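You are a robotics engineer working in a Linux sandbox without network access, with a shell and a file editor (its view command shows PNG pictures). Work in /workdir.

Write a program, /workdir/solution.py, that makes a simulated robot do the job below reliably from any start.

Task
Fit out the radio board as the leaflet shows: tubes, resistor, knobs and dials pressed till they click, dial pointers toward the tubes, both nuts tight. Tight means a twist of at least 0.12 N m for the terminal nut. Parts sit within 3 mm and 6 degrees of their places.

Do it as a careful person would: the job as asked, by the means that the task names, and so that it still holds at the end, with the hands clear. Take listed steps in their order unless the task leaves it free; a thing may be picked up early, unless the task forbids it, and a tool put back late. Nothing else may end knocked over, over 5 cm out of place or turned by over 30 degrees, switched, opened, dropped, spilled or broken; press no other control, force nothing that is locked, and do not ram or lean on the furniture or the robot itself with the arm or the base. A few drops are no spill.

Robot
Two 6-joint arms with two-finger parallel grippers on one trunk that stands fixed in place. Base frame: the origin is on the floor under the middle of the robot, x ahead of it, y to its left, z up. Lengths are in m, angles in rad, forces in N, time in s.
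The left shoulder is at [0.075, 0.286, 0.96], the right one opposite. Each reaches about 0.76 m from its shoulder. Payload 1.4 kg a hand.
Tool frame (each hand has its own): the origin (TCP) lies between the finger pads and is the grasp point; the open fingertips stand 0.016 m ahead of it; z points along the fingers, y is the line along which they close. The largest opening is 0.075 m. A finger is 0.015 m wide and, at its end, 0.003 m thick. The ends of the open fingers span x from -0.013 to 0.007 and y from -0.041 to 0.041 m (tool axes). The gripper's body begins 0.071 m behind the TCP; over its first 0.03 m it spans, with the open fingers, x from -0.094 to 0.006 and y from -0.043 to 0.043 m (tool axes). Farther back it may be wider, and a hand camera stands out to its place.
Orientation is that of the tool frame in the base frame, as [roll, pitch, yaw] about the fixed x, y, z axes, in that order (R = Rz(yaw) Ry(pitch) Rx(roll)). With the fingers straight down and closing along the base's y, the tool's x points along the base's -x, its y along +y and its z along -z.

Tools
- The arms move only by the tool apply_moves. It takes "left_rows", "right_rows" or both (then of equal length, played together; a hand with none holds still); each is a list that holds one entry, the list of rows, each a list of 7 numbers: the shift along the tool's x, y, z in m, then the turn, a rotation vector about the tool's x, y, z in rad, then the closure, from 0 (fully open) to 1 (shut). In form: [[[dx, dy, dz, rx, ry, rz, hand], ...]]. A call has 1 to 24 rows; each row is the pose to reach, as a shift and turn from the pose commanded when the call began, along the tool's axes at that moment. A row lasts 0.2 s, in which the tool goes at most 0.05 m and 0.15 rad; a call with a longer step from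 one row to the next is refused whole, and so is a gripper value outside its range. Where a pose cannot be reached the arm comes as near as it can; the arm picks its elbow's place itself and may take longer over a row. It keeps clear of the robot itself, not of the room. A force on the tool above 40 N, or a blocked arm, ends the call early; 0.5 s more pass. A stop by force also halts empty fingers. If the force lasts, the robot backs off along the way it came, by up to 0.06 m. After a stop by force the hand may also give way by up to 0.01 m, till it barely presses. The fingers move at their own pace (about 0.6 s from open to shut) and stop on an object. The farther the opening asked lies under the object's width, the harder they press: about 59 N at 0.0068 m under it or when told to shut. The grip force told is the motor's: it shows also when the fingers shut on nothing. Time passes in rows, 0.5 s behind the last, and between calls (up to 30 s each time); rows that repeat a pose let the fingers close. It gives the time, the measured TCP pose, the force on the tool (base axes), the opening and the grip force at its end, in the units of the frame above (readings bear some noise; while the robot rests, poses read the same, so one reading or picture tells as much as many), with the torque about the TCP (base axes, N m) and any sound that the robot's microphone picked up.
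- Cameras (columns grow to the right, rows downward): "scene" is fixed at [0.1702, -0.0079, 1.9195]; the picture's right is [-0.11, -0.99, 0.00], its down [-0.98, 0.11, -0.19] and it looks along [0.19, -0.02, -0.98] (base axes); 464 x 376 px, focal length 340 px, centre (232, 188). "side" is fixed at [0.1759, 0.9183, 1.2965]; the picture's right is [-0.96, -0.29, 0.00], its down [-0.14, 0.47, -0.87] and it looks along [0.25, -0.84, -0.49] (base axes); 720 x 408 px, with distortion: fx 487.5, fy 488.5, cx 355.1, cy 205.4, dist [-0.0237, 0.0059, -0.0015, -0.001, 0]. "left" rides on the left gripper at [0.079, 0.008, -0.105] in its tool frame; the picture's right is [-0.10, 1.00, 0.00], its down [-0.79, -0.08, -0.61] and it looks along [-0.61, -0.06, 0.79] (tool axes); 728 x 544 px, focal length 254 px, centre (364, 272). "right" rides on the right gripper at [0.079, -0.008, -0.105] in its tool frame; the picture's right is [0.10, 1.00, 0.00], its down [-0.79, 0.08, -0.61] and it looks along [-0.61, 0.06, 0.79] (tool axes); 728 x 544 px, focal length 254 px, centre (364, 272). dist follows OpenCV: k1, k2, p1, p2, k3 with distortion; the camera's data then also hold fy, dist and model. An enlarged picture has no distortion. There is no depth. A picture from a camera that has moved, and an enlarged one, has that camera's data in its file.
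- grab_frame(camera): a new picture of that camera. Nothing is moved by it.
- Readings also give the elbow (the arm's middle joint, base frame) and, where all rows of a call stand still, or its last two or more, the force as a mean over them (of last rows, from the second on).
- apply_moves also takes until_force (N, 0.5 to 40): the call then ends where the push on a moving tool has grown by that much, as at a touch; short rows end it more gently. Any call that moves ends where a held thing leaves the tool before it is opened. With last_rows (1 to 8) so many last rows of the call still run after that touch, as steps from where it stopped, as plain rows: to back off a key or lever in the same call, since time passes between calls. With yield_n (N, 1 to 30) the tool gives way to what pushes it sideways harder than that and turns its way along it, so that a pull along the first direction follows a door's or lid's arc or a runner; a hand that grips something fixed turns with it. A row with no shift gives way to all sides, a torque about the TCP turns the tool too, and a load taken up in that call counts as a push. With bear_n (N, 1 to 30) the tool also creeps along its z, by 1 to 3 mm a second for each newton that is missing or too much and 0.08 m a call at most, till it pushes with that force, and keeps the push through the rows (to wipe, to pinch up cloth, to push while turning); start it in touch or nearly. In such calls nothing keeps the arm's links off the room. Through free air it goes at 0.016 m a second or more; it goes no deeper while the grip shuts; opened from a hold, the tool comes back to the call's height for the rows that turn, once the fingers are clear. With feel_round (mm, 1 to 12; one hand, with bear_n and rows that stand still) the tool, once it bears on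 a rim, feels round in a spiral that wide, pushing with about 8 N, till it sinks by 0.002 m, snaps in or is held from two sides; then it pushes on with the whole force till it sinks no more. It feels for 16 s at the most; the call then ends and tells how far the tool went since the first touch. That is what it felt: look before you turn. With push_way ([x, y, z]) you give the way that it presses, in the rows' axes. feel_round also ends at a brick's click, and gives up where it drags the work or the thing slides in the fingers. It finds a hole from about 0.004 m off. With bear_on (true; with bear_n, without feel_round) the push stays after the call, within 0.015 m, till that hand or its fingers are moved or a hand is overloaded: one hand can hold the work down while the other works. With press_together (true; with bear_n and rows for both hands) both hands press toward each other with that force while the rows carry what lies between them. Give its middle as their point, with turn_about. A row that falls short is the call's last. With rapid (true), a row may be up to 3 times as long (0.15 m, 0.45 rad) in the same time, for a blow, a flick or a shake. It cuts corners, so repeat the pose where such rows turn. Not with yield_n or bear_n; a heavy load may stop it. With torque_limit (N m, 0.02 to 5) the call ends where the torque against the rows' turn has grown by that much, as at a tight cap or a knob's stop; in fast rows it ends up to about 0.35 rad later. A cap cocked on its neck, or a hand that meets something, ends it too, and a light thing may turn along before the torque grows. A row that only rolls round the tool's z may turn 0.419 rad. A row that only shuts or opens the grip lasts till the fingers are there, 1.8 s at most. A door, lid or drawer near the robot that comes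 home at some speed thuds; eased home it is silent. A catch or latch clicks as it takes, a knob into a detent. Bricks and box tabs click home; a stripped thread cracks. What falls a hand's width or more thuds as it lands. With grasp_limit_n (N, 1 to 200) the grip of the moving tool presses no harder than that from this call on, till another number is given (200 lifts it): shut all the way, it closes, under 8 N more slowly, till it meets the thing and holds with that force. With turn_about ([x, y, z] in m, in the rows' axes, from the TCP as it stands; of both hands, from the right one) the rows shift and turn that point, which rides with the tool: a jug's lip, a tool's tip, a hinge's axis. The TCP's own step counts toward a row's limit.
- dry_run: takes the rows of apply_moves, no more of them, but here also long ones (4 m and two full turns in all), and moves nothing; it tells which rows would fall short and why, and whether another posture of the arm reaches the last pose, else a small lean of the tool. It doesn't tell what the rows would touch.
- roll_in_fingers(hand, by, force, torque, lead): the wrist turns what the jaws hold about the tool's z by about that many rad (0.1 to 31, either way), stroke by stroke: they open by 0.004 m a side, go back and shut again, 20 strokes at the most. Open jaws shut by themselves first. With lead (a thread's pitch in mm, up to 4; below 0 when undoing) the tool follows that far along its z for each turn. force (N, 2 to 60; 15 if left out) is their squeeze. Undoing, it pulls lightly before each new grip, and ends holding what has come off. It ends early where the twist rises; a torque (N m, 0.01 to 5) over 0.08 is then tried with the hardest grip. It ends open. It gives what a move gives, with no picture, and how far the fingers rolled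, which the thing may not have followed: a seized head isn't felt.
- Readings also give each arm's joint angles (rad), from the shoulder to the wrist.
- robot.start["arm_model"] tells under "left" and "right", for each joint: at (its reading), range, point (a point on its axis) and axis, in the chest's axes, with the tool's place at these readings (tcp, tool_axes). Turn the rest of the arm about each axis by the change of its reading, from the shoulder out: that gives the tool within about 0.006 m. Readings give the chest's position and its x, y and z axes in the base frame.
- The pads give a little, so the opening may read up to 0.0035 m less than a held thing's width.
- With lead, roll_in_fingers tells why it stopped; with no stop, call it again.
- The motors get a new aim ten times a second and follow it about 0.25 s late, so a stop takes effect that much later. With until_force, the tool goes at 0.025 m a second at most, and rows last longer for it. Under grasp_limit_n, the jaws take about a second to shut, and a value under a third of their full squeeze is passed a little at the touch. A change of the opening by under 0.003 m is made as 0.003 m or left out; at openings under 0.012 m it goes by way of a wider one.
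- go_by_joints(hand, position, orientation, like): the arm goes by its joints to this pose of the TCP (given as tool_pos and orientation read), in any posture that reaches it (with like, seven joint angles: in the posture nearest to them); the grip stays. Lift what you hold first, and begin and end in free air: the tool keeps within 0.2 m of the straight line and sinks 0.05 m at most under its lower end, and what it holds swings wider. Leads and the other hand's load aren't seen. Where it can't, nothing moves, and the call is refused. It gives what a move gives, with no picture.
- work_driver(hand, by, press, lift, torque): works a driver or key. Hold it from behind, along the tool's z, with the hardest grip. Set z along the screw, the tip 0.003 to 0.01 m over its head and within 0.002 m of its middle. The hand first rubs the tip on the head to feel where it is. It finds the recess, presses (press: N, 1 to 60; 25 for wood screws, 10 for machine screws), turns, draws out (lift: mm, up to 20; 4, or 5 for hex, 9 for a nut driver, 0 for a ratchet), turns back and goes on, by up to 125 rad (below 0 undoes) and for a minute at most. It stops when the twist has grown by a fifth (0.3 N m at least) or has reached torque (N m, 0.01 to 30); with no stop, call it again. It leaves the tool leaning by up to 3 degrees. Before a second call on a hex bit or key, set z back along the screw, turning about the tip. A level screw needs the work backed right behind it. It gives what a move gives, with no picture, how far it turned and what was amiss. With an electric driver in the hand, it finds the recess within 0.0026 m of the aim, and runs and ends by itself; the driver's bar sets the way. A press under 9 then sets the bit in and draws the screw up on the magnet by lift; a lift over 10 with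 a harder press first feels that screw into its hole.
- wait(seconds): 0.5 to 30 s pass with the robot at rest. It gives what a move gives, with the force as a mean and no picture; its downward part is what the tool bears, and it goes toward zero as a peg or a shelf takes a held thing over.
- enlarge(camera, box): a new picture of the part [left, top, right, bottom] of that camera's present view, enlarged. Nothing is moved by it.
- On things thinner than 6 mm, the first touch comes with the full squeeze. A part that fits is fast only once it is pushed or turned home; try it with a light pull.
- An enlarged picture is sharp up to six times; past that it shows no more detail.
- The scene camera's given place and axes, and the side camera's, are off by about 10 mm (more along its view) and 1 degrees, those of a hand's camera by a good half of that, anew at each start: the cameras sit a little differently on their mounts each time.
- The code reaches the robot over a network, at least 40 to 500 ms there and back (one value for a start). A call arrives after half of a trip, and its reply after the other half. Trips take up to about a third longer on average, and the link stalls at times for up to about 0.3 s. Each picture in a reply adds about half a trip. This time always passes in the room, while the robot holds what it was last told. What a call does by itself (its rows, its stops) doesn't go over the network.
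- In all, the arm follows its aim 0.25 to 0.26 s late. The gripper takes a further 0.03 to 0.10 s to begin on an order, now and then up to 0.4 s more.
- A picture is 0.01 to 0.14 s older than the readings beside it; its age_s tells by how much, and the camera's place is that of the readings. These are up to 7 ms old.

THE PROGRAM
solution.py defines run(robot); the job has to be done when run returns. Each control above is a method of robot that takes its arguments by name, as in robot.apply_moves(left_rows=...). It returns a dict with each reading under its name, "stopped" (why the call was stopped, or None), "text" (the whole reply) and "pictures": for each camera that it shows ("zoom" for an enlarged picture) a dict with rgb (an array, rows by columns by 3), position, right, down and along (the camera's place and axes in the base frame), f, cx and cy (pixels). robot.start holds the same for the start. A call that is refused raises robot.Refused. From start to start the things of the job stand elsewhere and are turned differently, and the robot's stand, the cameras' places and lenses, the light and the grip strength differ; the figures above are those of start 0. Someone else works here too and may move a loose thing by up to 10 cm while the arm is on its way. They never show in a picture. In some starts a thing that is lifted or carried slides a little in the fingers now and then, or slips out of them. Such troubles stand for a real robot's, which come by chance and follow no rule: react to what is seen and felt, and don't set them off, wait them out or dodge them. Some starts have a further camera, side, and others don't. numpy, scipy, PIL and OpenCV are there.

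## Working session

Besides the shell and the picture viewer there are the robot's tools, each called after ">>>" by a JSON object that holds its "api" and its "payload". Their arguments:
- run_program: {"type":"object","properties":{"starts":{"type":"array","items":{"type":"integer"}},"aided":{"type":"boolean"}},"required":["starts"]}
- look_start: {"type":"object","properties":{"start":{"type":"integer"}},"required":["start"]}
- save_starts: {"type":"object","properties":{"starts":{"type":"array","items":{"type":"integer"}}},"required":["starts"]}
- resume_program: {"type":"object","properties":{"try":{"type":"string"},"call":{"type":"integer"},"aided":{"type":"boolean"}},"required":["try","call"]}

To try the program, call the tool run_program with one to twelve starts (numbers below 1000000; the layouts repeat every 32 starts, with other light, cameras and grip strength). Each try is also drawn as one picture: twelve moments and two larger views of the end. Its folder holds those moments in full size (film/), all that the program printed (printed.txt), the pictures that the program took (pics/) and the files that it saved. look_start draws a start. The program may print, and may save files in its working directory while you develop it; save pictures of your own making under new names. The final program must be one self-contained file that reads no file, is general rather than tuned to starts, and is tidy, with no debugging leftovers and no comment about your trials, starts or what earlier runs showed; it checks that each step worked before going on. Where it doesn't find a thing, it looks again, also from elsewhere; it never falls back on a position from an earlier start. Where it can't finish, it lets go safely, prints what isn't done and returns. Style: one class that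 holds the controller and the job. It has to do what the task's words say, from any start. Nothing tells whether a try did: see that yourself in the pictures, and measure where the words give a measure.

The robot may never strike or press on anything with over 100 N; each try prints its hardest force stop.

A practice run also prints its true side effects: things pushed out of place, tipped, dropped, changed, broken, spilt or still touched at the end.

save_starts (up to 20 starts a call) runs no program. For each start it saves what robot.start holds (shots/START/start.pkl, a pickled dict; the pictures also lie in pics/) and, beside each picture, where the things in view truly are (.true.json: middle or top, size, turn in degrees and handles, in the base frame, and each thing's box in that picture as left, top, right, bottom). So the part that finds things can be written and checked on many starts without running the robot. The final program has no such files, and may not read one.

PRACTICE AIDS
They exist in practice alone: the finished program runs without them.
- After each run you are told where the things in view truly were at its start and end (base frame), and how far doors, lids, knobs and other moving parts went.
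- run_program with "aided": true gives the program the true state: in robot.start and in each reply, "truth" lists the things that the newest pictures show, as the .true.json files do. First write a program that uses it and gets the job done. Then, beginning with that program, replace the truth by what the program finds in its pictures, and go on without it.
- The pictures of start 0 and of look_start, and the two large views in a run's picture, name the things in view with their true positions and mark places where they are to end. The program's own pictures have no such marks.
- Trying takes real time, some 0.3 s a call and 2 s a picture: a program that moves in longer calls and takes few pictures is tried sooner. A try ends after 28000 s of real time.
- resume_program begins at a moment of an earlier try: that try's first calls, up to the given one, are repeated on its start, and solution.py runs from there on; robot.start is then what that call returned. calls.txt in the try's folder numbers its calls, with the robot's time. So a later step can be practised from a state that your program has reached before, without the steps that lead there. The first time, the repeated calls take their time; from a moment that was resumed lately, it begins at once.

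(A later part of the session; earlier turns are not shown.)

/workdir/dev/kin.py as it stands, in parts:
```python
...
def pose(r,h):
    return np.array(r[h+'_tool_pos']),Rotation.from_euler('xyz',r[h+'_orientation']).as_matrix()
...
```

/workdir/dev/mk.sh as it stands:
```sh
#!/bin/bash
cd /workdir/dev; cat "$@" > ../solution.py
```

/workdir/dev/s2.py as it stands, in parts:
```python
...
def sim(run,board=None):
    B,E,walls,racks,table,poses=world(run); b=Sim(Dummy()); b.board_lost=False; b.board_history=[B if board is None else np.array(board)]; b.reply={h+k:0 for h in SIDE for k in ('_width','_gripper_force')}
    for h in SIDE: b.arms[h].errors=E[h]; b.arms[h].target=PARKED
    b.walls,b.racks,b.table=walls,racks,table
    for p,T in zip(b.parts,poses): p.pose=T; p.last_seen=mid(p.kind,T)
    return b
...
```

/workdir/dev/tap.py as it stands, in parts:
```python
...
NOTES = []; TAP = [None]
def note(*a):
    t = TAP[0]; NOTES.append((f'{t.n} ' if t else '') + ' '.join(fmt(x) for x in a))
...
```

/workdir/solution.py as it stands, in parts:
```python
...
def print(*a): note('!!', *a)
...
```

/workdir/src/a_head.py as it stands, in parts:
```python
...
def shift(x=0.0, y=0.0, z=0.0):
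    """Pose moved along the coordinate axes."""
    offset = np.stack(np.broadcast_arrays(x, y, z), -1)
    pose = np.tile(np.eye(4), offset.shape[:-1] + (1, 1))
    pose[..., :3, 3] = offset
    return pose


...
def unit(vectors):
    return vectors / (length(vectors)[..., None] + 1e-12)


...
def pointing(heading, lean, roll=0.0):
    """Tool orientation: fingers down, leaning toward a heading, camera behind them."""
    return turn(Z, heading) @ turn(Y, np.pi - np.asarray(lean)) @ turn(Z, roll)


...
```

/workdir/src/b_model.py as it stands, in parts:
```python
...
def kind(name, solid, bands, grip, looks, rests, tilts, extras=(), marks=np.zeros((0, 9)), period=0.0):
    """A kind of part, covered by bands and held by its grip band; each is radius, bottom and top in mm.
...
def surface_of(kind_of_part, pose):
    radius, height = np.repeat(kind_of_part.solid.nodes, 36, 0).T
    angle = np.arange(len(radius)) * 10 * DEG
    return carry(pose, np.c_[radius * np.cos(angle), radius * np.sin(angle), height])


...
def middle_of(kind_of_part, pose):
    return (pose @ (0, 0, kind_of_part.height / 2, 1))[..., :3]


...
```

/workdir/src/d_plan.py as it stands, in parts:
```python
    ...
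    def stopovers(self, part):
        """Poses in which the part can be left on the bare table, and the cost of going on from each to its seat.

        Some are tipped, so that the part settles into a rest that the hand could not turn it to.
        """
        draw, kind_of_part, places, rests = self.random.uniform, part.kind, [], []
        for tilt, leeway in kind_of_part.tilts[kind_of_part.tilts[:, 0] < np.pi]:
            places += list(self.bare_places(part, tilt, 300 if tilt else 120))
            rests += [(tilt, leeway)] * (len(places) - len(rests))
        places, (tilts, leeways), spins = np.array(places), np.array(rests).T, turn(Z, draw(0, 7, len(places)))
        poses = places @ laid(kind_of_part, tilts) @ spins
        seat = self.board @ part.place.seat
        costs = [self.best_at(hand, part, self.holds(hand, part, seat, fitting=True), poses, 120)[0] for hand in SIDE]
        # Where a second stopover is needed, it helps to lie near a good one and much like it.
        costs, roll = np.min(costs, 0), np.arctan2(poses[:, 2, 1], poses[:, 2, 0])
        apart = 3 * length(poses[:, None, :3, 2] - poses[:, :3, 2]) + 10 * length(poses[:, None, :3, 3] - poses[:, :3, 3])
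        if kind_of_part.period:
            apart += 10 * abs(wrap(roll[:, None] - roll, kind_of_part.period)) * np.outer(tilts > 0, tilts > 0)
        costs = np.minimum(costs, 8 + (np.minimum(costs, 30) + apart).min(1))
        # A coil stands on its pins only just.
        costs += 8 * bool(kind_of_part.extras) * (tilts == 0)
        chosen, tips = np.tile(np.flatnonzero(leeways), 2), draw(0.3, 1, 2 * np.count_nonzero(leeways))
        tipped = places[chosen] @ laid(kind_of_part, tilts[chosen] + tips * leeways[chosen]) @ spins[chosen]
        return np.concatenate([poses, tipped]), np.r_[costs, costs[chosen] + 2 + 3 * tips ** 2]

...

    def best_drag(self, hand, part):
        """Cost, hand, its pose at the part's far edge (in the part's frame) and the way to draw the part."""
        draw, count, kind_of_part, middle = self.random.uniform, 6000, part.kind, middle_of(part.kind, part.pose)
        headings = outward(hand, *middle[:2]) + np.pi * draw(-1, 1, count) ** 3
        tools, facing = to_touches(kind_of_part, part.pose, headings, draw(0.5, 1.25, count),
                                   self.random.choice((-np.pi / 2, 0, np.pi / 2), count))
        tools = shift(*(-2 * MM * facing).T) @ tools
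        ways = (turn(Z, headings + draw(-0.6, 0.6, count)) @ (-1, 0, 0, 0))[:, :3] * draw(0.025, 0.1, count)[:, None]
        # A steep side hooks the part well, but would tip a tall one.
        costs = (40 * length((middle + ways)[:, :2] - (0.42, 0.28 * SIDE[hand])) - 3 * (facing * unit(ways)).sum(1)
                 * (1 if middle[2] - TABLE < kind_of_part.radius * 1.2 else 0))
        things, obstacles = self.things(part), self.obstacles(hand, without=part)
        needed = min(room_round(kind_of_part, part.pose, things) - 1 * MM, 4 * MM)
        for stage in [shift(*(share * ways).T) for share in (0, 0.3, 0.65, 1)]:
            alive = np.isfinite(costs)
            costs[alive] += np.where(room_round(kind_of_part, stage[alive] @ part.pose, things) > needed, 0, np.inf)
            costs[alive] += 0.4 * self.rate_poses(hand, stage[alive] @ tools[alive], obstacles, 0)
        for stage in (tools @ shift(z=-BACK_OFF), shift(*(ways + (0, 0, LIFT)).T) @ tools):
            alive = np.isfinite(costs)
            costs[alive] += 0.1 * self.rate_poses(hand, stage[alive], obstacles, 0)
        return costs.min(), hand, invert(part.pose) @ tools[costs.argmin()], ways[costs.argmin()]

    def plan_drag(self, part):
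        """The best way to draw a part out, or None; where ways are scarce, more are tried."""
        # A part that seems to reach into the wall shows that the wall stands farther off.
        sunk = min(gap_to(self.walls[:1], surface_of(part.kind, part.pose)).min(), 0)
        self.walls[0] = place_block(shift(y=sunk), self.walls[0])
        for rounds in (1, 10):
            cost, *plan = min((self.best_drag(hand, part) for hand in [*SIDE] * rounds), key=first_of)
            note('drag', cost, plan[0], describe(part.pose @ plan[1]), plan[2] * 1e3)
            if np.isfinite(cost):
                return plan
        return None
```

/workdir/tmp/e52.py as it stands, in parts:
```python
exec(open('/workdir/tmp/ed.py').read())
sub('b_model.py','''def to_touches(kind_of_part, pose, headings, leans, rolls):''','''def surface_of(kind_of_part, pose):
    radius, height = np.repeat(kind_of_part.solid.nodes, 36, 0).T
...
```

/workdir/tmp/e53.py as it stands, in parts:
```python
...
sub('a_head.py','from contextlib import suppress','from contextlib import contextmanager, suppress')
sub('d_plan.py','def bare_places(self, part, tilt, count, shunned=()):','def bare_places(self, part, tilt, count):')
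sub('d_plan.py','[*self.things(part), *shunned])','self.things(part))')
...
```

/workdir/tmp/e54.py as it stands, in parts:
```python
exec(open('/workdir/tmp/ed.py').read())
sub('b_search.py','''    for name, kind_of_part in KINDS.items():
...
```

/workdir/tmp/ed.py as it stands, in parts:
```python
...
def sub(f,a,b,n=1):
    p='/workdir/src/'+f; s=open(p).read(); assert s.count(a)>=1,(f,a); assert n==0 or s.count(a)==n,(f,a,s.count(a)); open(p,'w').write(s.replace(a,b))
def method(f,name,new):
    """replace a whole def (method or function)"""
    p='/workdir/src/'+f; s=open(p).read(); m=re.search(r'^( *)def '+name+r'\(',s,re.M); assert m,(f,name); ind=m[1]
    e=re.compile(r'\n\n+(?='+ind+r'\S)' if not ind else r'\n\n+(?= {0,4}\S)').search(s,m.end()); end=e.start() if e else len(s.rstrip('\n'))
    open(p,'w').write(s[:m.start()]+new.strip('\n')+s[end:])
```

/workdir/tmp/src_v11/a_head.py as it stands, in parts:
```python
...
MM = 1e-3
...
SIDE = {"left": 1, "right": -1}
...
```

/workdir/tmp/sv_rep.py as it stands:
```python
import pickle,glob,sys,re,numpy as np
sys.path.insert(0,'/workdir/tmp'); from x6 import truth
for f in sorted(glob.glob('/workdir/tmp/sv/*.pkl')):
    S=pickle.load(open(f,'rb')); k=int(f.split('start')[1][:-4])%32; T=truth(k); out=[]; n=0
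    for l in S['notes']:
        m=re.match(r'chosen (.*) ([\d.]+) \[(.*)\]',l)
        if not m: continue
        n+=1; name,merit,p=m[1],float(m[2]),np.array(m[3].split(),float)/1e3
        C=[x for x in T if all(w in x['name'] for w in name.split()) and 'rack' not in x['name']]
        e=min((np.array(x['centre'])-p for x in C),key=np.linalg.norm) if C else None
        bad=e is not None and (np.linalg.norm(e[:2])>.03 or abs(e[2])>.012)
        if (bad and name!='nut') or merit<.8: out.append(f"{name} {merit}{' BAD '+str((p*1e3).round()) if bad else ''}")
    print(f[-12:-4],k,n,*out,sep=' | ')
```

```bash
cd /workdir && cat > mkfinal.sh <<'E'
#!/bin/bash
cd /workdir; cat src/[a-y]_*.py | grep -v -E '^ *note\(' > solution.py; python -m py_compile solution.py && python dev/lint.py solution.py
E
chmod +x mkfinal.sh; cat > dev/lint.py <<'E'
import ast,sys,builtins,re
src=open(sys.argv[1]).read(); T=ast.parse(src)
loads={n.id for n in ast.walk(T) if isinstance(n,ast.Name) and isinstance(n.ctx,ast.Load)}
attrs={n.attr for n in ast.walk(T) if isinstance(n,ast.Attribute) and isinstance(n.ctx,ast.Load)}
top=set()
for n in T.body:
    if isinstance(n,(ast.FunctionDef,ast.ClassDef)): top.add(n.name)
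    elif isinstance(n,ast.Assign): top|={x.id for t in n.targets for x in ast.walk(t) if isinstance(x,ast.Name)}
    elif isinstance(n,(ast.Import,ast.ImportFrom)): top|={a.asname or a.name for a in n.names}
print('unused globals',top-loads-{'run'})
def check(f,outer):
    st={x.id for x in ast.walk(f) if isinstance(x,ast.Name) and isinstance(x.ctx,ast.Store)}
    args={a.arg for x in ast.walk(f) if isinstance(x,ast.arguments) for a in x.args+x.kwonlyargs+([x.vararg] if x.vararg else [])}
    st|={x.name for x in ast.walk(f) if isinstance(x,(ast.FunctionDef,ast.ExceptHandler)) and x is not f and x.name}
    ld={x.id for x in ast.walk(f) if isinstance(x,ast.Name) and isinstance(x.ctx,ast.Load)}
    if (st|args)-ld-{'_','self'}: print('unused in',f.name,(st|args)-ld-{'_','self'})
    if ld-st-args-top-set(dir(builtins)): print('UNDEFINED in',f.name,ld-st-args-top-set(dir(builtins)))
    if (st|args)&top: print('shadows in',f.name,(st|args)&top)
for n in T.body:
    if isinstance(n,ast.FunctionDef): check(n,top)
    if isinstance(n,ast.ClassDef):
        ms={m.name for m in n.body if isinstance(m,ast.FunctionDef)}
        for m in n.body:
            if isinstance(m,ast.FunctionDef): check(m,top)
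        if ms:
            print('unused methods',ms-attrs-{'__init__'})
            sa={x.attr for x in ast.walk(n) if isinstance(x,ast.Attribute) and isinstance(x.value,ast.Name) and x.value.id=='self'}
            ss={x.attr for x in ast.walk(n) if isinstance(x,ast.Attribute) and isinstance(x.value,ast.Name) and x.value.id=='self' and isinstance(x.ctx,ast.Store)}
            print('undefined self attrs',sa-ss-ms,'unread',ss-attrs)
L=src.split('\n'); print(len(L),'lines; over 120:',sum(len(l)>120 for l in L),'over 130:',[k+1 for k,l in enumerate(L) if len(l)>130])
E
./mkfinal.sh; python tmp/sv_rep.py | grep -v '| 17$'; cat tmp/sv?.log
```

```text
unused globals set()
shadows in solid_edges {'slopes'}
shadows in calibrate {'place'}
unused methods set()
undefined self attrs set() unread set()
2417 lines; over 120: 27 over 130: [1039, 1043, 1729]
start103 | 7 | 17 | amber tube 0.77
start139 | 11 | 17 | resistor 0.76
start140 | 12 | 17 | resistor 0.66
start181 | 21 | 17 | knob 0.64 | amber tube 0.51
Traceback (most recent call last):
  File "/workdir/dev/sv.py", line 16, in <module>
    t0=time.time(); D,b,views=survey_of(run); NOTES.clear(); LEADS.clear(); b.search(views,b.parts,.4)
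                              ~~~~~~~~~^^^^^
  File "/workdir/dev/sv.py", line 8, in survey_of
    x,y,yaw=D['board'][0]; B=shift(x,y,TABLE+BOARD_TOP)@turn(Z,yaw)
            ~~~~~~~~~~^^^
IndexError: list index out of range
```

```bash
cd /workdir && pkill -f dev/sv.py; export OMP_NUM_THREADS=1; (timeout 280 python dev/s2.py 040_start189 040_start187 > tmp/a.log 2>&1 &) ; timeout 280 python dev/s2.py 040_start181 2>&1 | cut -c1-150; cat tmp/a.log | cut -c1-150
```

```text
START 040_start181 [0.62 0.02 1.62]
   down silvered tube left [0.39 0.17] -> [ 0.46 -0.22] down 0.00 lean 57 to -46 cam 57 tilt 0 0.00
   down red coil left [ 0.45 -0.06] -> [0.57 0.48] down 0.00 lean 26 to 30 cam 26 tilt -0 0.00
   down can right [0.48 0.12] -> [ 0.55 -0.35] down 0.00 lean 42 to 22 cam 42 tilt 0 0.00
   down can left [0.47 0.2 ] -> [ 0.39 -0.03] down 0.00 lean 31 to -23 cam 31 tilt 0 0.00
   down dial left [ 0.45 -0.17] -> [ 0.39 -0.15] down 0.00 lean 44 to -49 cam 44 tilt -0 0.00
   slid [-0.08  0.    0.  ]
   down silvered tube left [0.5  0.28] -> [0.45 0.44] down 86.00 lean 2 to -147 cam -0 tilt -2 0.00
   drag silvered tube [0.79 0.27] -> [0.71 0.24] drag 11.14 left lean 62 to 4 cam 0 tilt -62 [-86.2 -29.9 0.0]
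   down silvered tube left [0.71 0.24] -> [0.48 0.43] down 86.00 lean 11 to -51 cam 11 tilt 2 0.00
   down green coil right [0.22 0.06] -> [ 0.47 -0.42] down 90.00 lean 17 to -69 cam 17 tilt -2 0.00
   down green coil right [0.23 0.13] -> [0.39 0.26] down 90.00 lean 41 to 75 cam 41 tilt -4 0.00
   down blue coil right [0.22 0.09] -> [0.39 0.04] down 0.00 lean 42 to -8 cam 42 tilt -0 0.00
   drag resistor [ 0.59 -0.52] -> [ 0.54 -0.44] drag 6.48 right lean 41 to -58 cam 0 tilt -41 [-56.4 78.4 0.0]
   down resistor right [ 0.54 -0.44] -> [ 0.48 -0.31] down 90.00 lean 9 to -89 cam 9 tilt -1 0.00
   down resistor right [ 0.48 -0.31] -> [ 0.39 -0.07] down 90.00 lean 13 to 67 cam 12 tilt -3 0.00
   strokes right 7 lean 29 to 78 cam 29 tilt 0
   strokes right 10 lean 40 to 40 cam 40 tilt 0
   down dial right [ 0.52 -0.28] -> [ 0.39 -0.07] down 0.00 lean 10 to 114 cam 10 tilt -0 0.00
   time 66
START 040_start189 [ 0.38  0.05 -1.57]
   drag silvered tube [0.23 0.33] -> [0.29 0.29] drag 3.79 left lean 31 to 169 cam 0 tilt 31 [59.7 -39.7 0.0]
   down can left [0.33 0.32] -> [0.56 0.41] down 0.00 lean 18 to 8 cam 18 tilt 0 0.00
   down silvered tube left [0.29 0.29] -> [0.24 0.38] down 86.00 lean 16 to -126 cam -12 tilt 10 0.00
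   down silvered tube left [0.53 0.17] -> [0.31 0.36] down 86.00 lean 13 to -63 cam 13 tilt -0 0.00
   down silvered tube left [0.54 0.28] -> [0.53 0.21] down 86.00 lean 3 to 147 cam 2 tilt 2 0.00
   down silvered tube left [0.31 0.49] -> [0.32 0.41] down 86.00 lean 4 to -68 cam 4 tilt -0 0.00
   down amber tube left [0.42 0.59] -> [0.31 0.47] down 86.00 lean 5 to 105 cam -5 tilt 2 0.00
   down nut right [ 0.38 -0.36] -> [0.24 0.07] down 0.00 lean 36 to 91 cam 36 tilt -0 0.00
   down dial right [ 0.3  -0.43] -> [ 0.42 -0.23] down 0.00 lean 45 to 85 cam 45 tilt -0 0.00
   time 54
```

```bash
cd /workdir && cat > tmp/e55.py <<'E'
exec(open('/workdir/tmp/ed.py').read())
sub('d_plan.py','''        # A coil stands on its pins only just.
        costs += 8 * bool(kind_of_part.extras) * (tilts == 0)
''','''        # A coil stands on its pins only just, and what rolls a little near the trunk is hard to get at.
        costs += 8 * bool(kind_of_part.extras) * (tilts == 0) + np.interp(places[:, 0, 3], (0.24, 0.32), (2, 0))
''')
E
python tmp/e55.py; sleep 50; tail -n +11 tmp/a.log | cut -c1-150; ./mk.sh full
```

```text
   time 54
START 040_start187 [ 0.48 -0.06 -1.7 ]
   down silvered tube left [0.71 0.42] -> [0.35 0.12] down 0.00 lean 44 to 52 cam -44 tilt 0 0.00
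   down silvered tube left [0.48 0.48] -> [0.45 0.44] down 86.00 lean 7 to -70 cam 7 tilt -2 0.00
   down silvered tube left [0.33 0.36] -> [0.51 0.47] down 86.00 lean 14 to 98 cam -12 tilt 7 0.00
   drag resistor [ 0.71 -0.33] -> [ 0.64 -0.27] drag 7.96 right lean 41 to -16 cam 0 tilt 41 [-67.9 60.4 0.0]
   drag nut [ 0.76 -0.21] -> [ 0.68 -0.27] drag 10.13 right lean 51 to 8 cam 0 tilt 51 [-76.7 -57.8 0.0]
knob: no grasp reaches it
knob: no grasp reaches it
knob: no grasp reaches it
knob: no grasp reaches it
knob: no grasp reaches it
   FAILED 14 knob [ 0.34 -0.56] [0. 0. 1.]
dial: no grasp reaches it
dial: no grasp reaches it
dial: no grasp reaches it
dial: no grasp reaches it
dial: no grasp reaches it
   FAILED 16 dial [ 0.82 -0.33] [ 0. -0.  1.]
   time 65
```

```bash
cd /workdir && cat > tmp/e56.py <<'E'
exec(open('/workdir/tmp/ed.py').read())
method('b_model.py','to_touches','''
def to_touches(kind_of_part, pose, headings, leans, rolls, on_top):
    """Tool poses that lay the shut fingertips on a part, and the way that their touching side faces.

    They lie with a flat side on its far edge, or else with their ends on its top.
    """
    tools = pointing(headings, leans, rolls)
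    across = np.c_[np.cos(rolls), -np.sin(rolls), 0 * rolls]
    facing = (tools[:, :3, :3] @ unit(across + abs(across[:, 1:2]) * (0, 0, 0.19))[..., None])[..., 0]
    if on_top:
        touches, spots = middle_of(kind_of_part, pose) + (0, 0, kind_of_part.height / 2), across * (6, 3, 0) + (0, 0, 16)
    else:
        surface = surface_of(kind_of_part, pose)
        depth = facing @ surface.T
        weights = np.exp((depth.min(1, keepdims=True) - depth) / (0.2 * MM))
        touches = weights @ surface / weights.sum(1, keepdims=True) - 2 * MM * facing
        spots = across * (6, 4, 0) + (0, 0, 11)
    tools[:, :3, 3] = touches - (tools[:, :3, :3] @ spots[..., None])[..., 0] * MM
    return tools, facing
''')
sub('d_plan.py','''    def best_drag(self, hand, part):
        """Cost, hand, its pose at the part's far edge (in the part's frame) and the way to draw the part."""''',
'''    def best_drag(self, hand, part, on_top):
        """Cost, hand, its pose on the part (in the part's frame) and the way to draw the part."""''')
sub('d_plan.py','''                                   self.random.choice((-np.pi / 2, 0, np.pi / 2), count))
        tools = shift(*(-2 * MM * facing).T) @ tools
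''','''                                   self.random.choice((-np.pi / 2, 0, np.pi / 2), count), on_top)
''')
sub('d_plan.py','''        for rounds in (1, 10):
            cost, *plan = min((self.best_drag(hand, part) for hand in [*SIDE] * rounds), key=first_of)
            note('drag', cost,''','''        squat = abs(part.pose[2, 2]) > 0.99 and part.kind.height < 2 * part.kind.radius
        for rounds, on_top in [(1, False), (10, False)] + [(10, True)] * int(squat):
            cost, *plan = min((self.best_drag(hand, part, on_top) for hand in [*SIDE] * rounds), key=first_of)
            note('drag', on_top, cost,''')
E
python tmp/e56.py; cat > tmp/y4.py <<'E'
__name__='x'; exec(open('/workdir/dev/s2.py').read())
b=sim('040_start187')
for k in (14,16):
    p=b.parts[k]; NOTES.clear(); t=time.time(); b.plan_drag(p); print(p.kind.name,p.last_seen*1e3,time.time()-t,*NOTES,sep='\n   ')
E
OMP_NUM_THREADS=1 python tmp/y4.py
```

```text
knob
   [ 337.34 -558.65  749.75]
   3.6383111476898193
   drag False inf left lean 57 to -68 cam 0 tilt -57 [-1.0 97.1 0.0]
   drag False inf left lean 58 to -55 cam 0 tilt -58 [-53.0 69.5 0.0]
   drag True 6.25 right lean 30 to -73 cam 0 tilt -30 [23.4 94.6 0.0]
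dial
   [ 815.17 -330.85  751.85]
   2.610131025314331
   drag False inf left lean 55 to -40 cam 0 tilt -55 [-76.9 47.1 0.0]
   drag False inf left lean 38 to -46 cam 38 tilt 0 [-41.2 78.9 0.0]
   drag True 13.91 right lean 62 to 8 cam 0 tilt -62 [-90.1 -33.6 0.0]
```

```bash
cd /workdir && ls && wc -l src/*.py && cat mk.sh mkfinal.sh
```

```text
__pycache__
dev
mk.sh
mkfinal.sh
mont.py
pics
runs
shots
solution.py
src
start0
tmp
truth.py
   174 src/a_head.py
   605 src/b_model.py
   275 src/b_search.py
   234 src/c_control.py
   324 src/d_plan.py
   321 src/e_find.py
   318 src/f_handle.py
   208 src/g_job.py
  2459 total
#!/bin/bash
# mk.sh NAME [checkpoint.pkl]
cd /workdir; cat src/[a-y]_*.py dev/tap.py > solution.py
python - "$2" >> solution.py <<'P'
import sys,base64,zlib
print('CHECKPOINT =',repr(base64.b64encode(zlib.compress(open(sys.argv[1],'rb').read())).decode() if sys.argv[1] else ''))
P
cat "dev/$1.py" >> solution.py; python -m py_compile solution.py
#!/bin/bash
cd /workdir; cat src/[a-y]_*.py | grep -v -E '^ *note\(' > solution.py; python -m py_compile solution.py && python dev/lint.py solution.py
```

```bash
cd /workdir && ./mk.sh full && cat dev/full.py dev/tap.py | head -120 && cp solution.py tmp/sol_041.py
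```

```text
import builtins
def print(*a): note('!!', *a)
class Cap(BaseException): pass
def run(robot):
    tap, b = harness(robot); TAP[0] = tap; bugs = [0]; t0 = time.process_time()
    def flush(): open('notes.txt', 'w').write('\n'.join(NOTES) + '\n')
    def guard(f):
        def g(*a):
            if b.reply['time_s'] > 3600 or bugs[0] > 6: raise Cap()
            try: return f(*a)
            except (Failed, robot.Refused): raise
            except Exception as e:
                note('BUG', traceback.format_exc()); bugs[0] += 1; raise Failed('bug ' + repr(e))
        return g
    review = b.review
    def reviewed():
        if all(a.held is None for a in b.arms.values()): checkpoint(tap, b)
        flush(); note('cpu', time.process_time() - t0)
        return review()
    b.review = guard(reviewed); b.fit = guard(b.fit); b.watch_table = guard(b.watch_table); b.inspect = guard(b.inspect)
    b.keep_reachable = guard(b.keep_reachable)
    if CHECKPOINT: b.take_stock = lambda: None; b.keep_reachable = lambda part: True
    try: b.build()
    except Cap: note('!! CAP'); b.finish()
    except Exception: note('BUG', traceback.format_exc())
    flush(); finish(tap, b)
    builtins.print('not done', [k for k, p in enumerate(b.parts) if not p.done], 'troubles', sum('!!' in n for n in NOTES) - 1, 'bugs', sum('BUG' in n for n in NOTES))


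import pickle, time, os, sys, base64, zlib, traceback
np.set_printoptions(precision=2, suppress=True, linewidth=200)
def S(T): return to_step(T) / np.repeat([MM, DEG], 3)
class Tap:
    def __init__(s, robot):
        s._r = robot; s.start = robot.start; s.Refused = robot.Refused; s.n = 0; s.log = []; s.truth = robot.start.get('truth'); s.views = []; s.tag = ''
    def __getattr__(s, name):
        def call(**kw):
            s.n += 1
            r = getattr(s._r, name)(**kw)
            s.log.append(dict(n=s.n, name=name, kw=kw, tag=s.tag, reply={k: v for k, v in r.items() if k != 'pictures'},
                              pics={k: {a: b for a, b in p.items() if a != 'rgb'} for k, p in (r.get('pictures') or {}).items()}))
            if r.get('truth'): s.truth = r['truth']
            return r
        return call
def harness(robot):
    tap = Tap(robot); b = RadioBuilder.__new__(RadioBuilder)
    if CHECKPOINT:
        st = pickle.loads(zlib.decompress(base64.b64decode(CHECKPOINT)))
        tap.n = st.pop('n'); tap.start = dict(tap.start, pictures=st.pop('lens'))
        for p in tap.start['pictures'].values(): p['rgb'] = np.zeros(p.pop('shape'), np.uint8)
        b.__init__(tap); b.__dict__.update(st)
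        for p, pl in zip(b.parts, PLACES): p.kind, p.place = pl.kind, pl
    else: b.__init__(tap)
    look = b.look
    def logged(hand, *a, **kw):
        v = look(hand, *a, **kw)
        tap.views.append(dict(n=tap.n, tag=tap.tag, hand=hand, angles=v.angles, pose=v.pose, errors=b.arms[hand].errors, width=b.reply[hand + '_width'], target=b.arms[hand].target, grasp=b.arms[hand].grasp)); return v
    b.look = logged
    return tap, b
def state(tap, b):
    st = {k: v for k, v in b.__dict__.items() if k not in ('robot', 'mishaps') and not callable(v)}
    st['reply'] = {k: v for k, v in st['reply'].items() if k not in ('pictures', 'truth', 'arm_model')}
    st['n'] = tap.n; st['lens'] = {k: dict({a: c for a, c in p.items() if a != 'rgb'}, shape=p['rgb'].shape) for k, p in tap.start['pictures'].items()}
    for p in b.parts: p.kind = p.place = None
    data = pickle.dumps(st)
    for p, pl in zip(b.parts, PLACES): p.kind, p.place = pl.kind, pl
    return data
def checkpoint(tap, b, name=''):
    open(f'ck_{tap.n}.pkl', 'wb').write(state(tap, b))
    if name: print('checkpoint', name, tap.n)
def finish(tap, b):
    pickle.dump(dict(log=tap.log, views=tap.views, arms={h: SimpleNamespace(errors=a.errors) for h, a in b.arms.items()}, board=b.board_history, sightings=b.sightings), open('log.pkl', 'wb'))
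def describe(T):
    z = T[:3, 2]; return 'lean %.0f to %.0f cam %.0f tilt %.0f' % (np.arccos(-z[2]) / DEG, np.arctan2(z[1], z[0]) / DEG, np.arcsin(-T[2, 0]) / DEG, np.arcsin(T[2, 1]) / DEG)
def fmt(x):
    if isinstance(x, (float, np.floating)): return '%.2f' % x
    if isinstance(x, np.ndarray): return '[' + ' '.join('%.1f' % v for v in x.ravel()) + ']'
    if isinstance(x, dict): return ' '.join(k[0] + ':' + fmt(v) for k, v in x.items())
    if isinstance(x, (list, tuple)): return '(' + ' '.join(fmt(v) for v in x) + ')'
    return str(x)
NOTES = []; TAP = [None]
def note(*a):
    t = TAP[0]; NOTES.append((f'{t.n} ' if t else '') + ' '.join(fmt(x) for x in a))
LEADS = []
```

>>> {"api": "run_program", "payload": {"starts": [213,219,222]}}

```text
start 213: the program ran to its end; ended at 2010 s after 738 calls; force stops 0; side effects: none; picture: runs/041_start213/film.png
truly, at the start (base frame, m): radio board middle [0.626, 0.022, 0.762], turned 93.0 degrees; green coil middle [0.64, -0.206, 0.755], turned 160.0 degrees; red coil middle [0.455, -0.058, 0.768], turned 11.0 degrees; blue coil middle [0.704, -0.242, 0.768], turned -165.0 degrees; copper shield can middle [0.476, 0.119, 0.773], turned 91.0 degrees; copper shield can middle [0.469, 0.198, 0.773], turned -4.0 degrees; silvered amplifier tube middle [0.392, 0.176, 0.758], turned -18.0 degrees; silvered amplifier tube middle [0.788, 0.275, 0.758], turned 12.0 degrees; silvered amplifier tube middle [0.498, 0.28, 0.758], turned -72.0 degrees; amber detector tube middle [0.381, 0.289, 0.758], turned -152.0 degrees; silvered amplifier tube middle [0.467, 0.353, 0.758], turned 135.0 degrees; tuning dial middle [0.454, -0.163, 0.752], turned -162.0 degrees; tuning dial middle [0.523, -0.272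, 0.752], turned -16.0 degrees; rheostat knob middle [0.402, 0.086, 0.75], turned 111.0 degrees; rheostat knob middle [0.371, -0.238, 0.75], turned -162.0 degrees; terminal nut middle [0.421, -0.41, 0.746], turned 75.0 degrees
truly, at the end (base frame, m): radio board middle [0.542, 0.03, 0.762], turned 93.0 degrees; green coil middle [0.64, -0.206, 0.755], turned 160.0 degrees; red coil middle [0.513, 0.436, 0.755], turned 72.0 degrees; blue coil middle [0.704, -0.242, 0.768], turned -165.0 degrees; copper shield can middle [0.553, -0.364, 0.773], turned 66.0 degrees; copper shield can middle [0.382, -0.097, 0.773], turned -77.0 degrees; silvered amplifier tube middle [0.483, -0.044, 0.815], turned 136.0 degrees; silvered amplifier tube middle [0.698, 0.292, 0.758], turned -172.0 degrees; silvered amplifier tube middle [0.487, -0.114, 0.815], turned 128.0 degrees; amber detector tube middle [0.381, 0.289, 0.758], turned -152.0 degrees; silvered amplifier tube middle [0.479, 0.026, 0.815], turned -174.0 degrees; tuning dial middle [0.389, -0.001, 0.752], turned -163.0 degrees; tuning dial middle [0.523, -0.272, 0.752], turned -16.0 degrees; rheostat knob middle [0.402, 0.086, 0.75], turned 111.0 degrees; rheostat knob middle [0.371, -0.238, 0.75], turned -162.0 degrees; terminal nut middle [0.421, -0.41, 0.746], turned 75.0 degrees
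not done [3, 4, 5, 6, 7, 8, 9, 10, 11, 12, 13, 14, 15, 16] troubles 7 bugs 0

start 219: the program ran to its end; ended at 2304 s after 1216 calls; force stops 0; side effects: none; picture: runs/041_start219/film.png
truly, at the start (base frame, m): radio board middle [0.48, -0.062, 0.762], turned -98.0 degrees; green coil middle [0.662, -0.198, 0.768], turned -57.0 degrees; red coil middle [0.49, -0.439, 0.768], turned -169.0 degrees; blue coil middle [0.42, -0.498, 0.768], turned -65.0 degrees; copper shield can middle [0.359, 0.224, 0.773], turned 73.0 degrees; copper shield can middle [0.412, 0.359, 0.773], turned -84.0 degrees; silvered amplifier tube middle [0.478, 0.474, 0.758], turned -63.0 degrees; silvered amplifier tube middle [0.333, 0.356, 0.758], turned 40.0 degrees; silvered amplifier tube middle [0.711, 0.408, 0.758], turned -49.0 degrees; amber detector tube middle [0.526, 0.255, 0.79], turned -89.0 degrees; silvered amplifier tube middle [0.524, 0.321, 0.79], turned -89.0 degrees; tuning dial middle [0.808, -0.334, 0.752], turned -138.0 degrees; tuning dial middle [0.424, -0.367, 0.752], turned -160.0 degrees; rheostat knob middle [0.332, -0.56, 0.75], turned -19.0 degrees; rheostat knob middle [0.326, -0.13, 0.75], turned -177.0 degrees; terminal nut middle [0.555, -0.51, 0.746], turned 24.0 degrees
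truly, at the end (base frame, m): radio board middle [0.479, -0.062, 0.762], turned -98.0 degrees; green coil middle [0.494, 0.043, 0.794], turned -98.0 degrees; red coil middle [0.48, -0.061, 0.794], turned -98.0 degrees; blue coil middle [0.465, -0.165, 0.794], turned -99.0 degrees; copper shield can middle [0.465, -0.165, 0.797], turned -3.0 degrees; copper shield can middle [0.493, 0.042, 0.797], turned -44.0 degrees; silvered amplifier tube middle [0.543, -0.07, 0.815], turned 163.0 degrees; silvered amplifier tube middle [0.524, -0.209, 0.815], turned 138.0 degrees; silvered amplifier tube middle [0.552, -0.001, 0.815], turned -147.0 degrees; amber detector tube middle [0.533, -0.14, 0.815], turned -136.0 degrees; silvered amplifier tube middle [0.562, 0.068, 0.815], turned -56.0 degrees; tuning dial middle [0.411, -0.103, 0.78], turned -98.0 degrees; tuning dial middle [0.425, -0.004, 0.78], turned -99.0 degrees; rheostat knob middle [0.395, -0.164, 0.778], turned 67.0 degrees; rheostat knob middle [0.425, 0.06, 0.778], turned -121.0 degrees; terminal nut middle [0.499, 0.105, 0.779], turned 103.0 degrees
not done [] troubles 2 bugs 0

start 222: the program ran to its end; ended at 1827 s after 1010 calls; force stops 0; side effects: none; picture: runs/041_start222/film.png
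truly, at the start (base frame, m): radio board middle [0.413, 0.026, 0.762], turned -91.0 degrees; green coil middle [0.658, -0.368, 0.768], turned 156.0 degrees; red coil middle [0.357, -0.409, 0.768], turned 21.0 degrees; blue coil middle [0.581, -0.153, 0.768], turned 159.0 degrees; copper shield can middle [0.511, 0.528, 0.773], turned -176.0 degrees; copper shield can middle [0.67, 0.366, 0.773], turned 27.0 degrees; silvered amplifier tube middle [0.331, 0.466, 0.758], turned -136.0 degrees; silvered amplifier tube middle [0.543, 0.385, 0.79], turned -90.0 degrees; silvered amplifier tube middle [0.351, 0.332, 0.758], turned 54.0 degrees; amber detector tube middle [0.601, 0.214, 0.758], turned -124.0 degrees; silvered amplifier tube middle [0.776, 0.332, 0.758], turned -60.0 degrees; tuning dial middle [0.562, -0.46, 0.752], turned -174.0 degrees; tuning dial middle [0.662, -0.234, 0.752], turned 68.0 degrees; rheostat knob middle [0.379, -0.309, 0.75], turned 75.0 degrees; rheostat knob middle [0.58, -0.008, 0.75], turned 52.0 degrees; terminal nut middle [0.359, -0.216, 0.746], turned -98.0 degrees
truly, at the end (base frame, m): radio board middle [0.412, 0.026, 0.762], turned -91.0 degrees; green coil middle [0.413, 0.131, 0.794], turned -92.0 degrees; red coil middle [0.413, 0.026, 0.794], turned 90.0 degrees; blue coil middle [0.412, -0.079, 0.794], turned 90.0 degrees; copper shield can middle [0.412, 0.131, 0.797], turned -119.0 degrees; copper shield can middle [0.411, -0.079, 0.797], turned 53.0 degrees; silvered amplifier tube middle [0.477, 0.095, 0.815], turned -170.0 degrees; silvered amplifier tube middle [0.477, 0.165, 0.815], turned -106.0 degrees; silvered amplifier tube middle [0.476, 0.025, 0.815], turned 171.0 degrees; amber detector tube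 middle [0.475, -0.045, 0.815], turned -166.0 degrees; silvered amplifier tube middle [0.475, -0.115, 0.815], turned 130.0 degrees; tuning dial middle [0.35, -0.024, 0.78], turned -89.0 degrees; tuning dial middle [0.351, 0.076, 0.78], turned -88.0 degrees; rheostat knob middle [0.341, -0.087, 0.778], turned -85.0 degrees; rheostat knob middle [0.343, 0.139, 0.778], turned 18.0 degrees; terminal nut middle [0.348, 0.194, 0.779], turned 2.0 degrees
not done [] troubles 1 bugs 0
```

```bash
cd /workdir && grep '!!' runs/041_start213/notes.txt; echo; grep '!!' runs/041_start219/notes.txt; echo; grep '!!' runs/041_start222/notes.txt; wc -l runs/041_start213/notes.txt; cat src/g_job.py
```

```text
85 !! silvered tube: stopped in row 4 (left hand): the held thing left the tool; the commanded pose is now the measured one
267 !! silvered tube: it is no longer where it was
660 !! silvered tube: no grasp reaches it
666 !! silvered tube: no grasp reaches it
682 !! silvered tube: no grasp reaches it
721 !! silvered tube: no grasp reaches it
737 !! silvered tube: no grasp reaches it
738 !! Not done: silvered tube, amber tube, green coil, red coil, blue coil, can, can, resistor, nut, nut, knob, knob, dial, dial

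631 !! resistor: it is no longer where it was
681 !! resistor: it does not click
1216 !! The radio is fitted out.

116 !! silvered tube: stopped in row 5 (left hand): the held thing left the tool; the commanded pose is now the measured one
1010 !! The radio is fitted out.
388 runs/041_start213/notes.txt

    # The job

    def withdraw(self, hand):
        """Draw a hand out of whatever it was at. What may be fast on the board is let go, never lifted."""
        arm = self.arms[hand]
        if arm.held and arm.held.seated:
            self.let_go(hand, self.tool(hand) @ invert(arm.grasp))
        if self.has_slipped(hand):
            arm.held.last_seen, arm.held = middle_of(arm.held.kind, self.tool(hand) @ invert(arm.grasp)), None
        if self.clearances(hand, arm.target, self.obstacles(hand)).min() < 8 * MM:
            if not arm.held and self.reply[hand + "_gripper_force"] > 3 and self.reply[hand + "_width"] > 3 * MM:
                self.grip(hand, min(self.reply[hand + "_width"] + 2 * GAP, OPENING))
            up = np.array([1.0] if arm.held else [0, 0.5, 1])[:, None]
            reach = np.linspace(0.25, 1, 4) * LIFT
            ways = shift(z=up * reach) @ self.aimed(hand) @ shift(z=(up - 1) * reach)
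            room = np.minimum(self.clearances(hand, self.solve(hand, ways), self.obstacles(hand)).min(-1), 4 * MM)
            with suppress(Failed):
                self.glide(hand, ways[np.nan_to_num(room, nan=-1).sum(1).argmax(), -1])

    def recover(self):
        """After a mishap: draw the hands back, find the board if it is lost and put down what is still held."""
        for hand in SIDE:
            self.withdraw(hand)
        if self.board_lost:
            hand = "right" if self.arms["left"].held else "left"
            for each in (OTHER[hand], hand):
                self.park(each)
            try:
                self.overlook_board(hand)
            finally:
                self.play(hand, [PARKED])
        for hand, arm in self.arms.items():
            if arm.held:
                self.set_down(hand)
        for hand in SIDE:
            self.park(hand)

    def inspect(self):
        """Look whether the coils and cans, which nothing holds down, are still in their places."""
        standing = [part for part in self.parts if part.pose is not None and (part.kind.extras or part.kind.name == "can")]
        for part in standing:
            covered = any(other.kind.height > part.kind.height and length((other.pose - part.pose)[:2, 3]) < 0.03
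                          for other in standing)
            errors = (self.see_seated(part)[0] for _ in range(2))
            if part.seated and not covered and all(error is None or length(error[:3, 3]) > 6 * MM for error in errors):
                print(f"{part.kind.name}: it has left its place")
                part.pose, part.seated, part.done = None, False, False

    def account_for(self, part, anew):
        """After a mishap with a part, find out where it is, if asked without trusting its known pose."""
        off_place = np.inf if part.last_seen is None else length((part.last_seen - (self.board @ part.place.seat)[:3, 3])[:2])
        if off_place < 0.03 and not part.seated and not part.place.snaps:
            self.check_place(part)
        self.inspect()
        if not part.seated:
            part.pose = None if anew else part.pose
            self.watch_table(part)

    def persist(self, step, part):
        """Repeat a step until it tells that it is done or one trouble keeps coming back; tells whether it got there."""
        troubles, troubled = [], False
        for _ in range(16):
            try:
                if troubled:
                    self.recover()
                    self.account_for(part, anew=troubles.count(troubles[-1]) > 1)
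                    troubled = False
                if step(part):
                    return True
            except self.mishaps as trouble:
                print(f"{part.kind.name}: {trouble}")
                troubles, troubled = troubles + [str(trouble)], True
                if troubles.count(troubles[-1]) > 4:
                    break
        return False

    def fetch(self, part, shunned=(), may_clear=True):
        """Pick a part up, freeing it first if need be; gives the hand and the stopovers, if it needs one.

        With obstacles to shun, it is picked up only to be put down away from them.
        """
        for attempt in range(6):
            self.locate(part)
            with self.reserving(shunned):
                stopovers = self.stopovers(part) if shunned else None
            plan = self.plan_pick(part, stopovers)
            if plan:
                hand, grasp, stopovers = plan
                note('grasp', hand, describe(part.pose @ grasp))
                self.pick(hand, part, grasp)
                return hand, stopovers
            plan = self.plan_drag(part)
            hindrance = may_clear and (attempt or not plan) and self.hindrance_to(part, or_drag=not plan)
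            if hindrance:
                around = block(shift(*middle_of(part.kind, part.pose)), 0, 0, -0.1, 0.1, 0.16)
                self.set_down(*self.fetch(hindrance, [around], may_clear=False))
                self.scene = self.overview()
            elif plan:
                self.drag(part, *plan)
            else:
                break
        raise Failed("no grasp reaches it")

    def give_way(self, part):
        """Move a part aside if it lies where the board has to go."""
        ground = [block(shift(*self.board_way()) @ self.board, 0.19, 0.1, -BOARD_TOP, 0, 0.012)]
        if part.pose is not None and room_round(part.kind, part.pose, ground) < 0:
            self.set_down(*self.fetch(part, ground))
        return True

    def place_board(self):
        """Slide the board to where the hands can work on all of it, unless it is nearly there."""
        for slack in np.array([20, 8, 8, 12, 12]) * MM:
            note('board way', self.board_way() * 1e3, self.board_history[-1] * (1e3, 1e3, 1 / DEG))
            if length(self.board_way()) < slack:
                return
            self.prepare(self.give_way)
            try:
                self.slide_board(self.board_way())
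            except self.mishaps as trouble:
                print(f"board: {trouble}")
            self.recover()
            self.watch_table()

    def prepare(self, step):
        """Take a step with each part that only eases the job, so that it goes on even where the step fails."""
        for part in self.parts:
            if not self.persist(step, part):
                self.recover()

    def keep_reachable(self, part):
        """Move a part to the open table if those fitted before it would shut it in."""
        before = self.parts[:[other is part for other in self.parts].index(True)]
        if part.pose is None or not before or length((invert(self.board) @ part.pose)[:2, 3] / (0.36, 0.27)) > 1:
            return True
        poses = [other.pose for other in before]
        for other in before:
            other.pose = self.board @ other.place.seat
        shut_in = not self.is_graspable(part)
        reserved = [item for other in before for item in blocks_of(other.kind, other.pose)]
        for other, pose in zip(before, poses):
            other.pose = pose
        if shut_in:
            note('shut in', part.kind.name)
            self.set_down(*self.fetch(part, reserved))
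        return True

    def fit(self, part):
        """Take a part to its place, or to a stopover if no single grasp does; tells whether its turn is over."""
        if part is not self.pending()[0]:
            return True
        if not part.seated:
            hand, stopovers = self.fetch(part)
            if part.kind.extras:
                self.see_pins(hand)
            seat = (self.board @ part.place.seat)[None]
            pose = None if stopovers else self.destination(hand, seat, fitting=True)
            if pose is None:
                self.set_down(hand, stopovers)
                return False
            note('insert', describe(pose @ self.arms[hand].grasp))
            self.insert(hand, part, pose)
        elif part.place.snaps:
            self.press_again(part)
        if part.kind.name == "nut":
            self.tighten(part)
        part.done = True
        return True

    def pending(self):
        return [part for part in self.parts if not part.done]

    def review(self):
        """Check the table between two parts, and the board before a can hides a coil and when all are fitted."""
        if all(part.kind.name == "can" for part in self.pending()[:1]):
            self.inspect()
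        if self.pending():
            self.watch_table()

    def build(self):
        try:
            self.take_stock()
            self.place_board()
            self.prepare(self.keep_reachable)
            for _ in range(2 * len(self.parts)):
                with suppress(*self.mishaps):
                    self.review()
                note('==', len(self.parts) - len(self.pending()), [part.kind.name for part in self.pending()[:1]], 't', self.reply['time_s'])
                if not self.pending() or not self.persist(self.fit, self.pending()[0]):
                    break
        except self.mishaps as trouble:
            print(f"Cannot go on: {trouble}")
        self.finish()
        missing = [part.kind.name for part in self.pending()]
        print("Not done: " + ", ".join(missing) if missing else "The radio is fitted out.")

    def finish(self):
        """Let go of everything and draw both arms back."""
        for _ in range(3):
            try:
                return self.recover()
            except self.mishaps as trouble:
                print(f"Drawing back: {trouble}")


def run(robot):
    RadioBuilder(robot).build()
```

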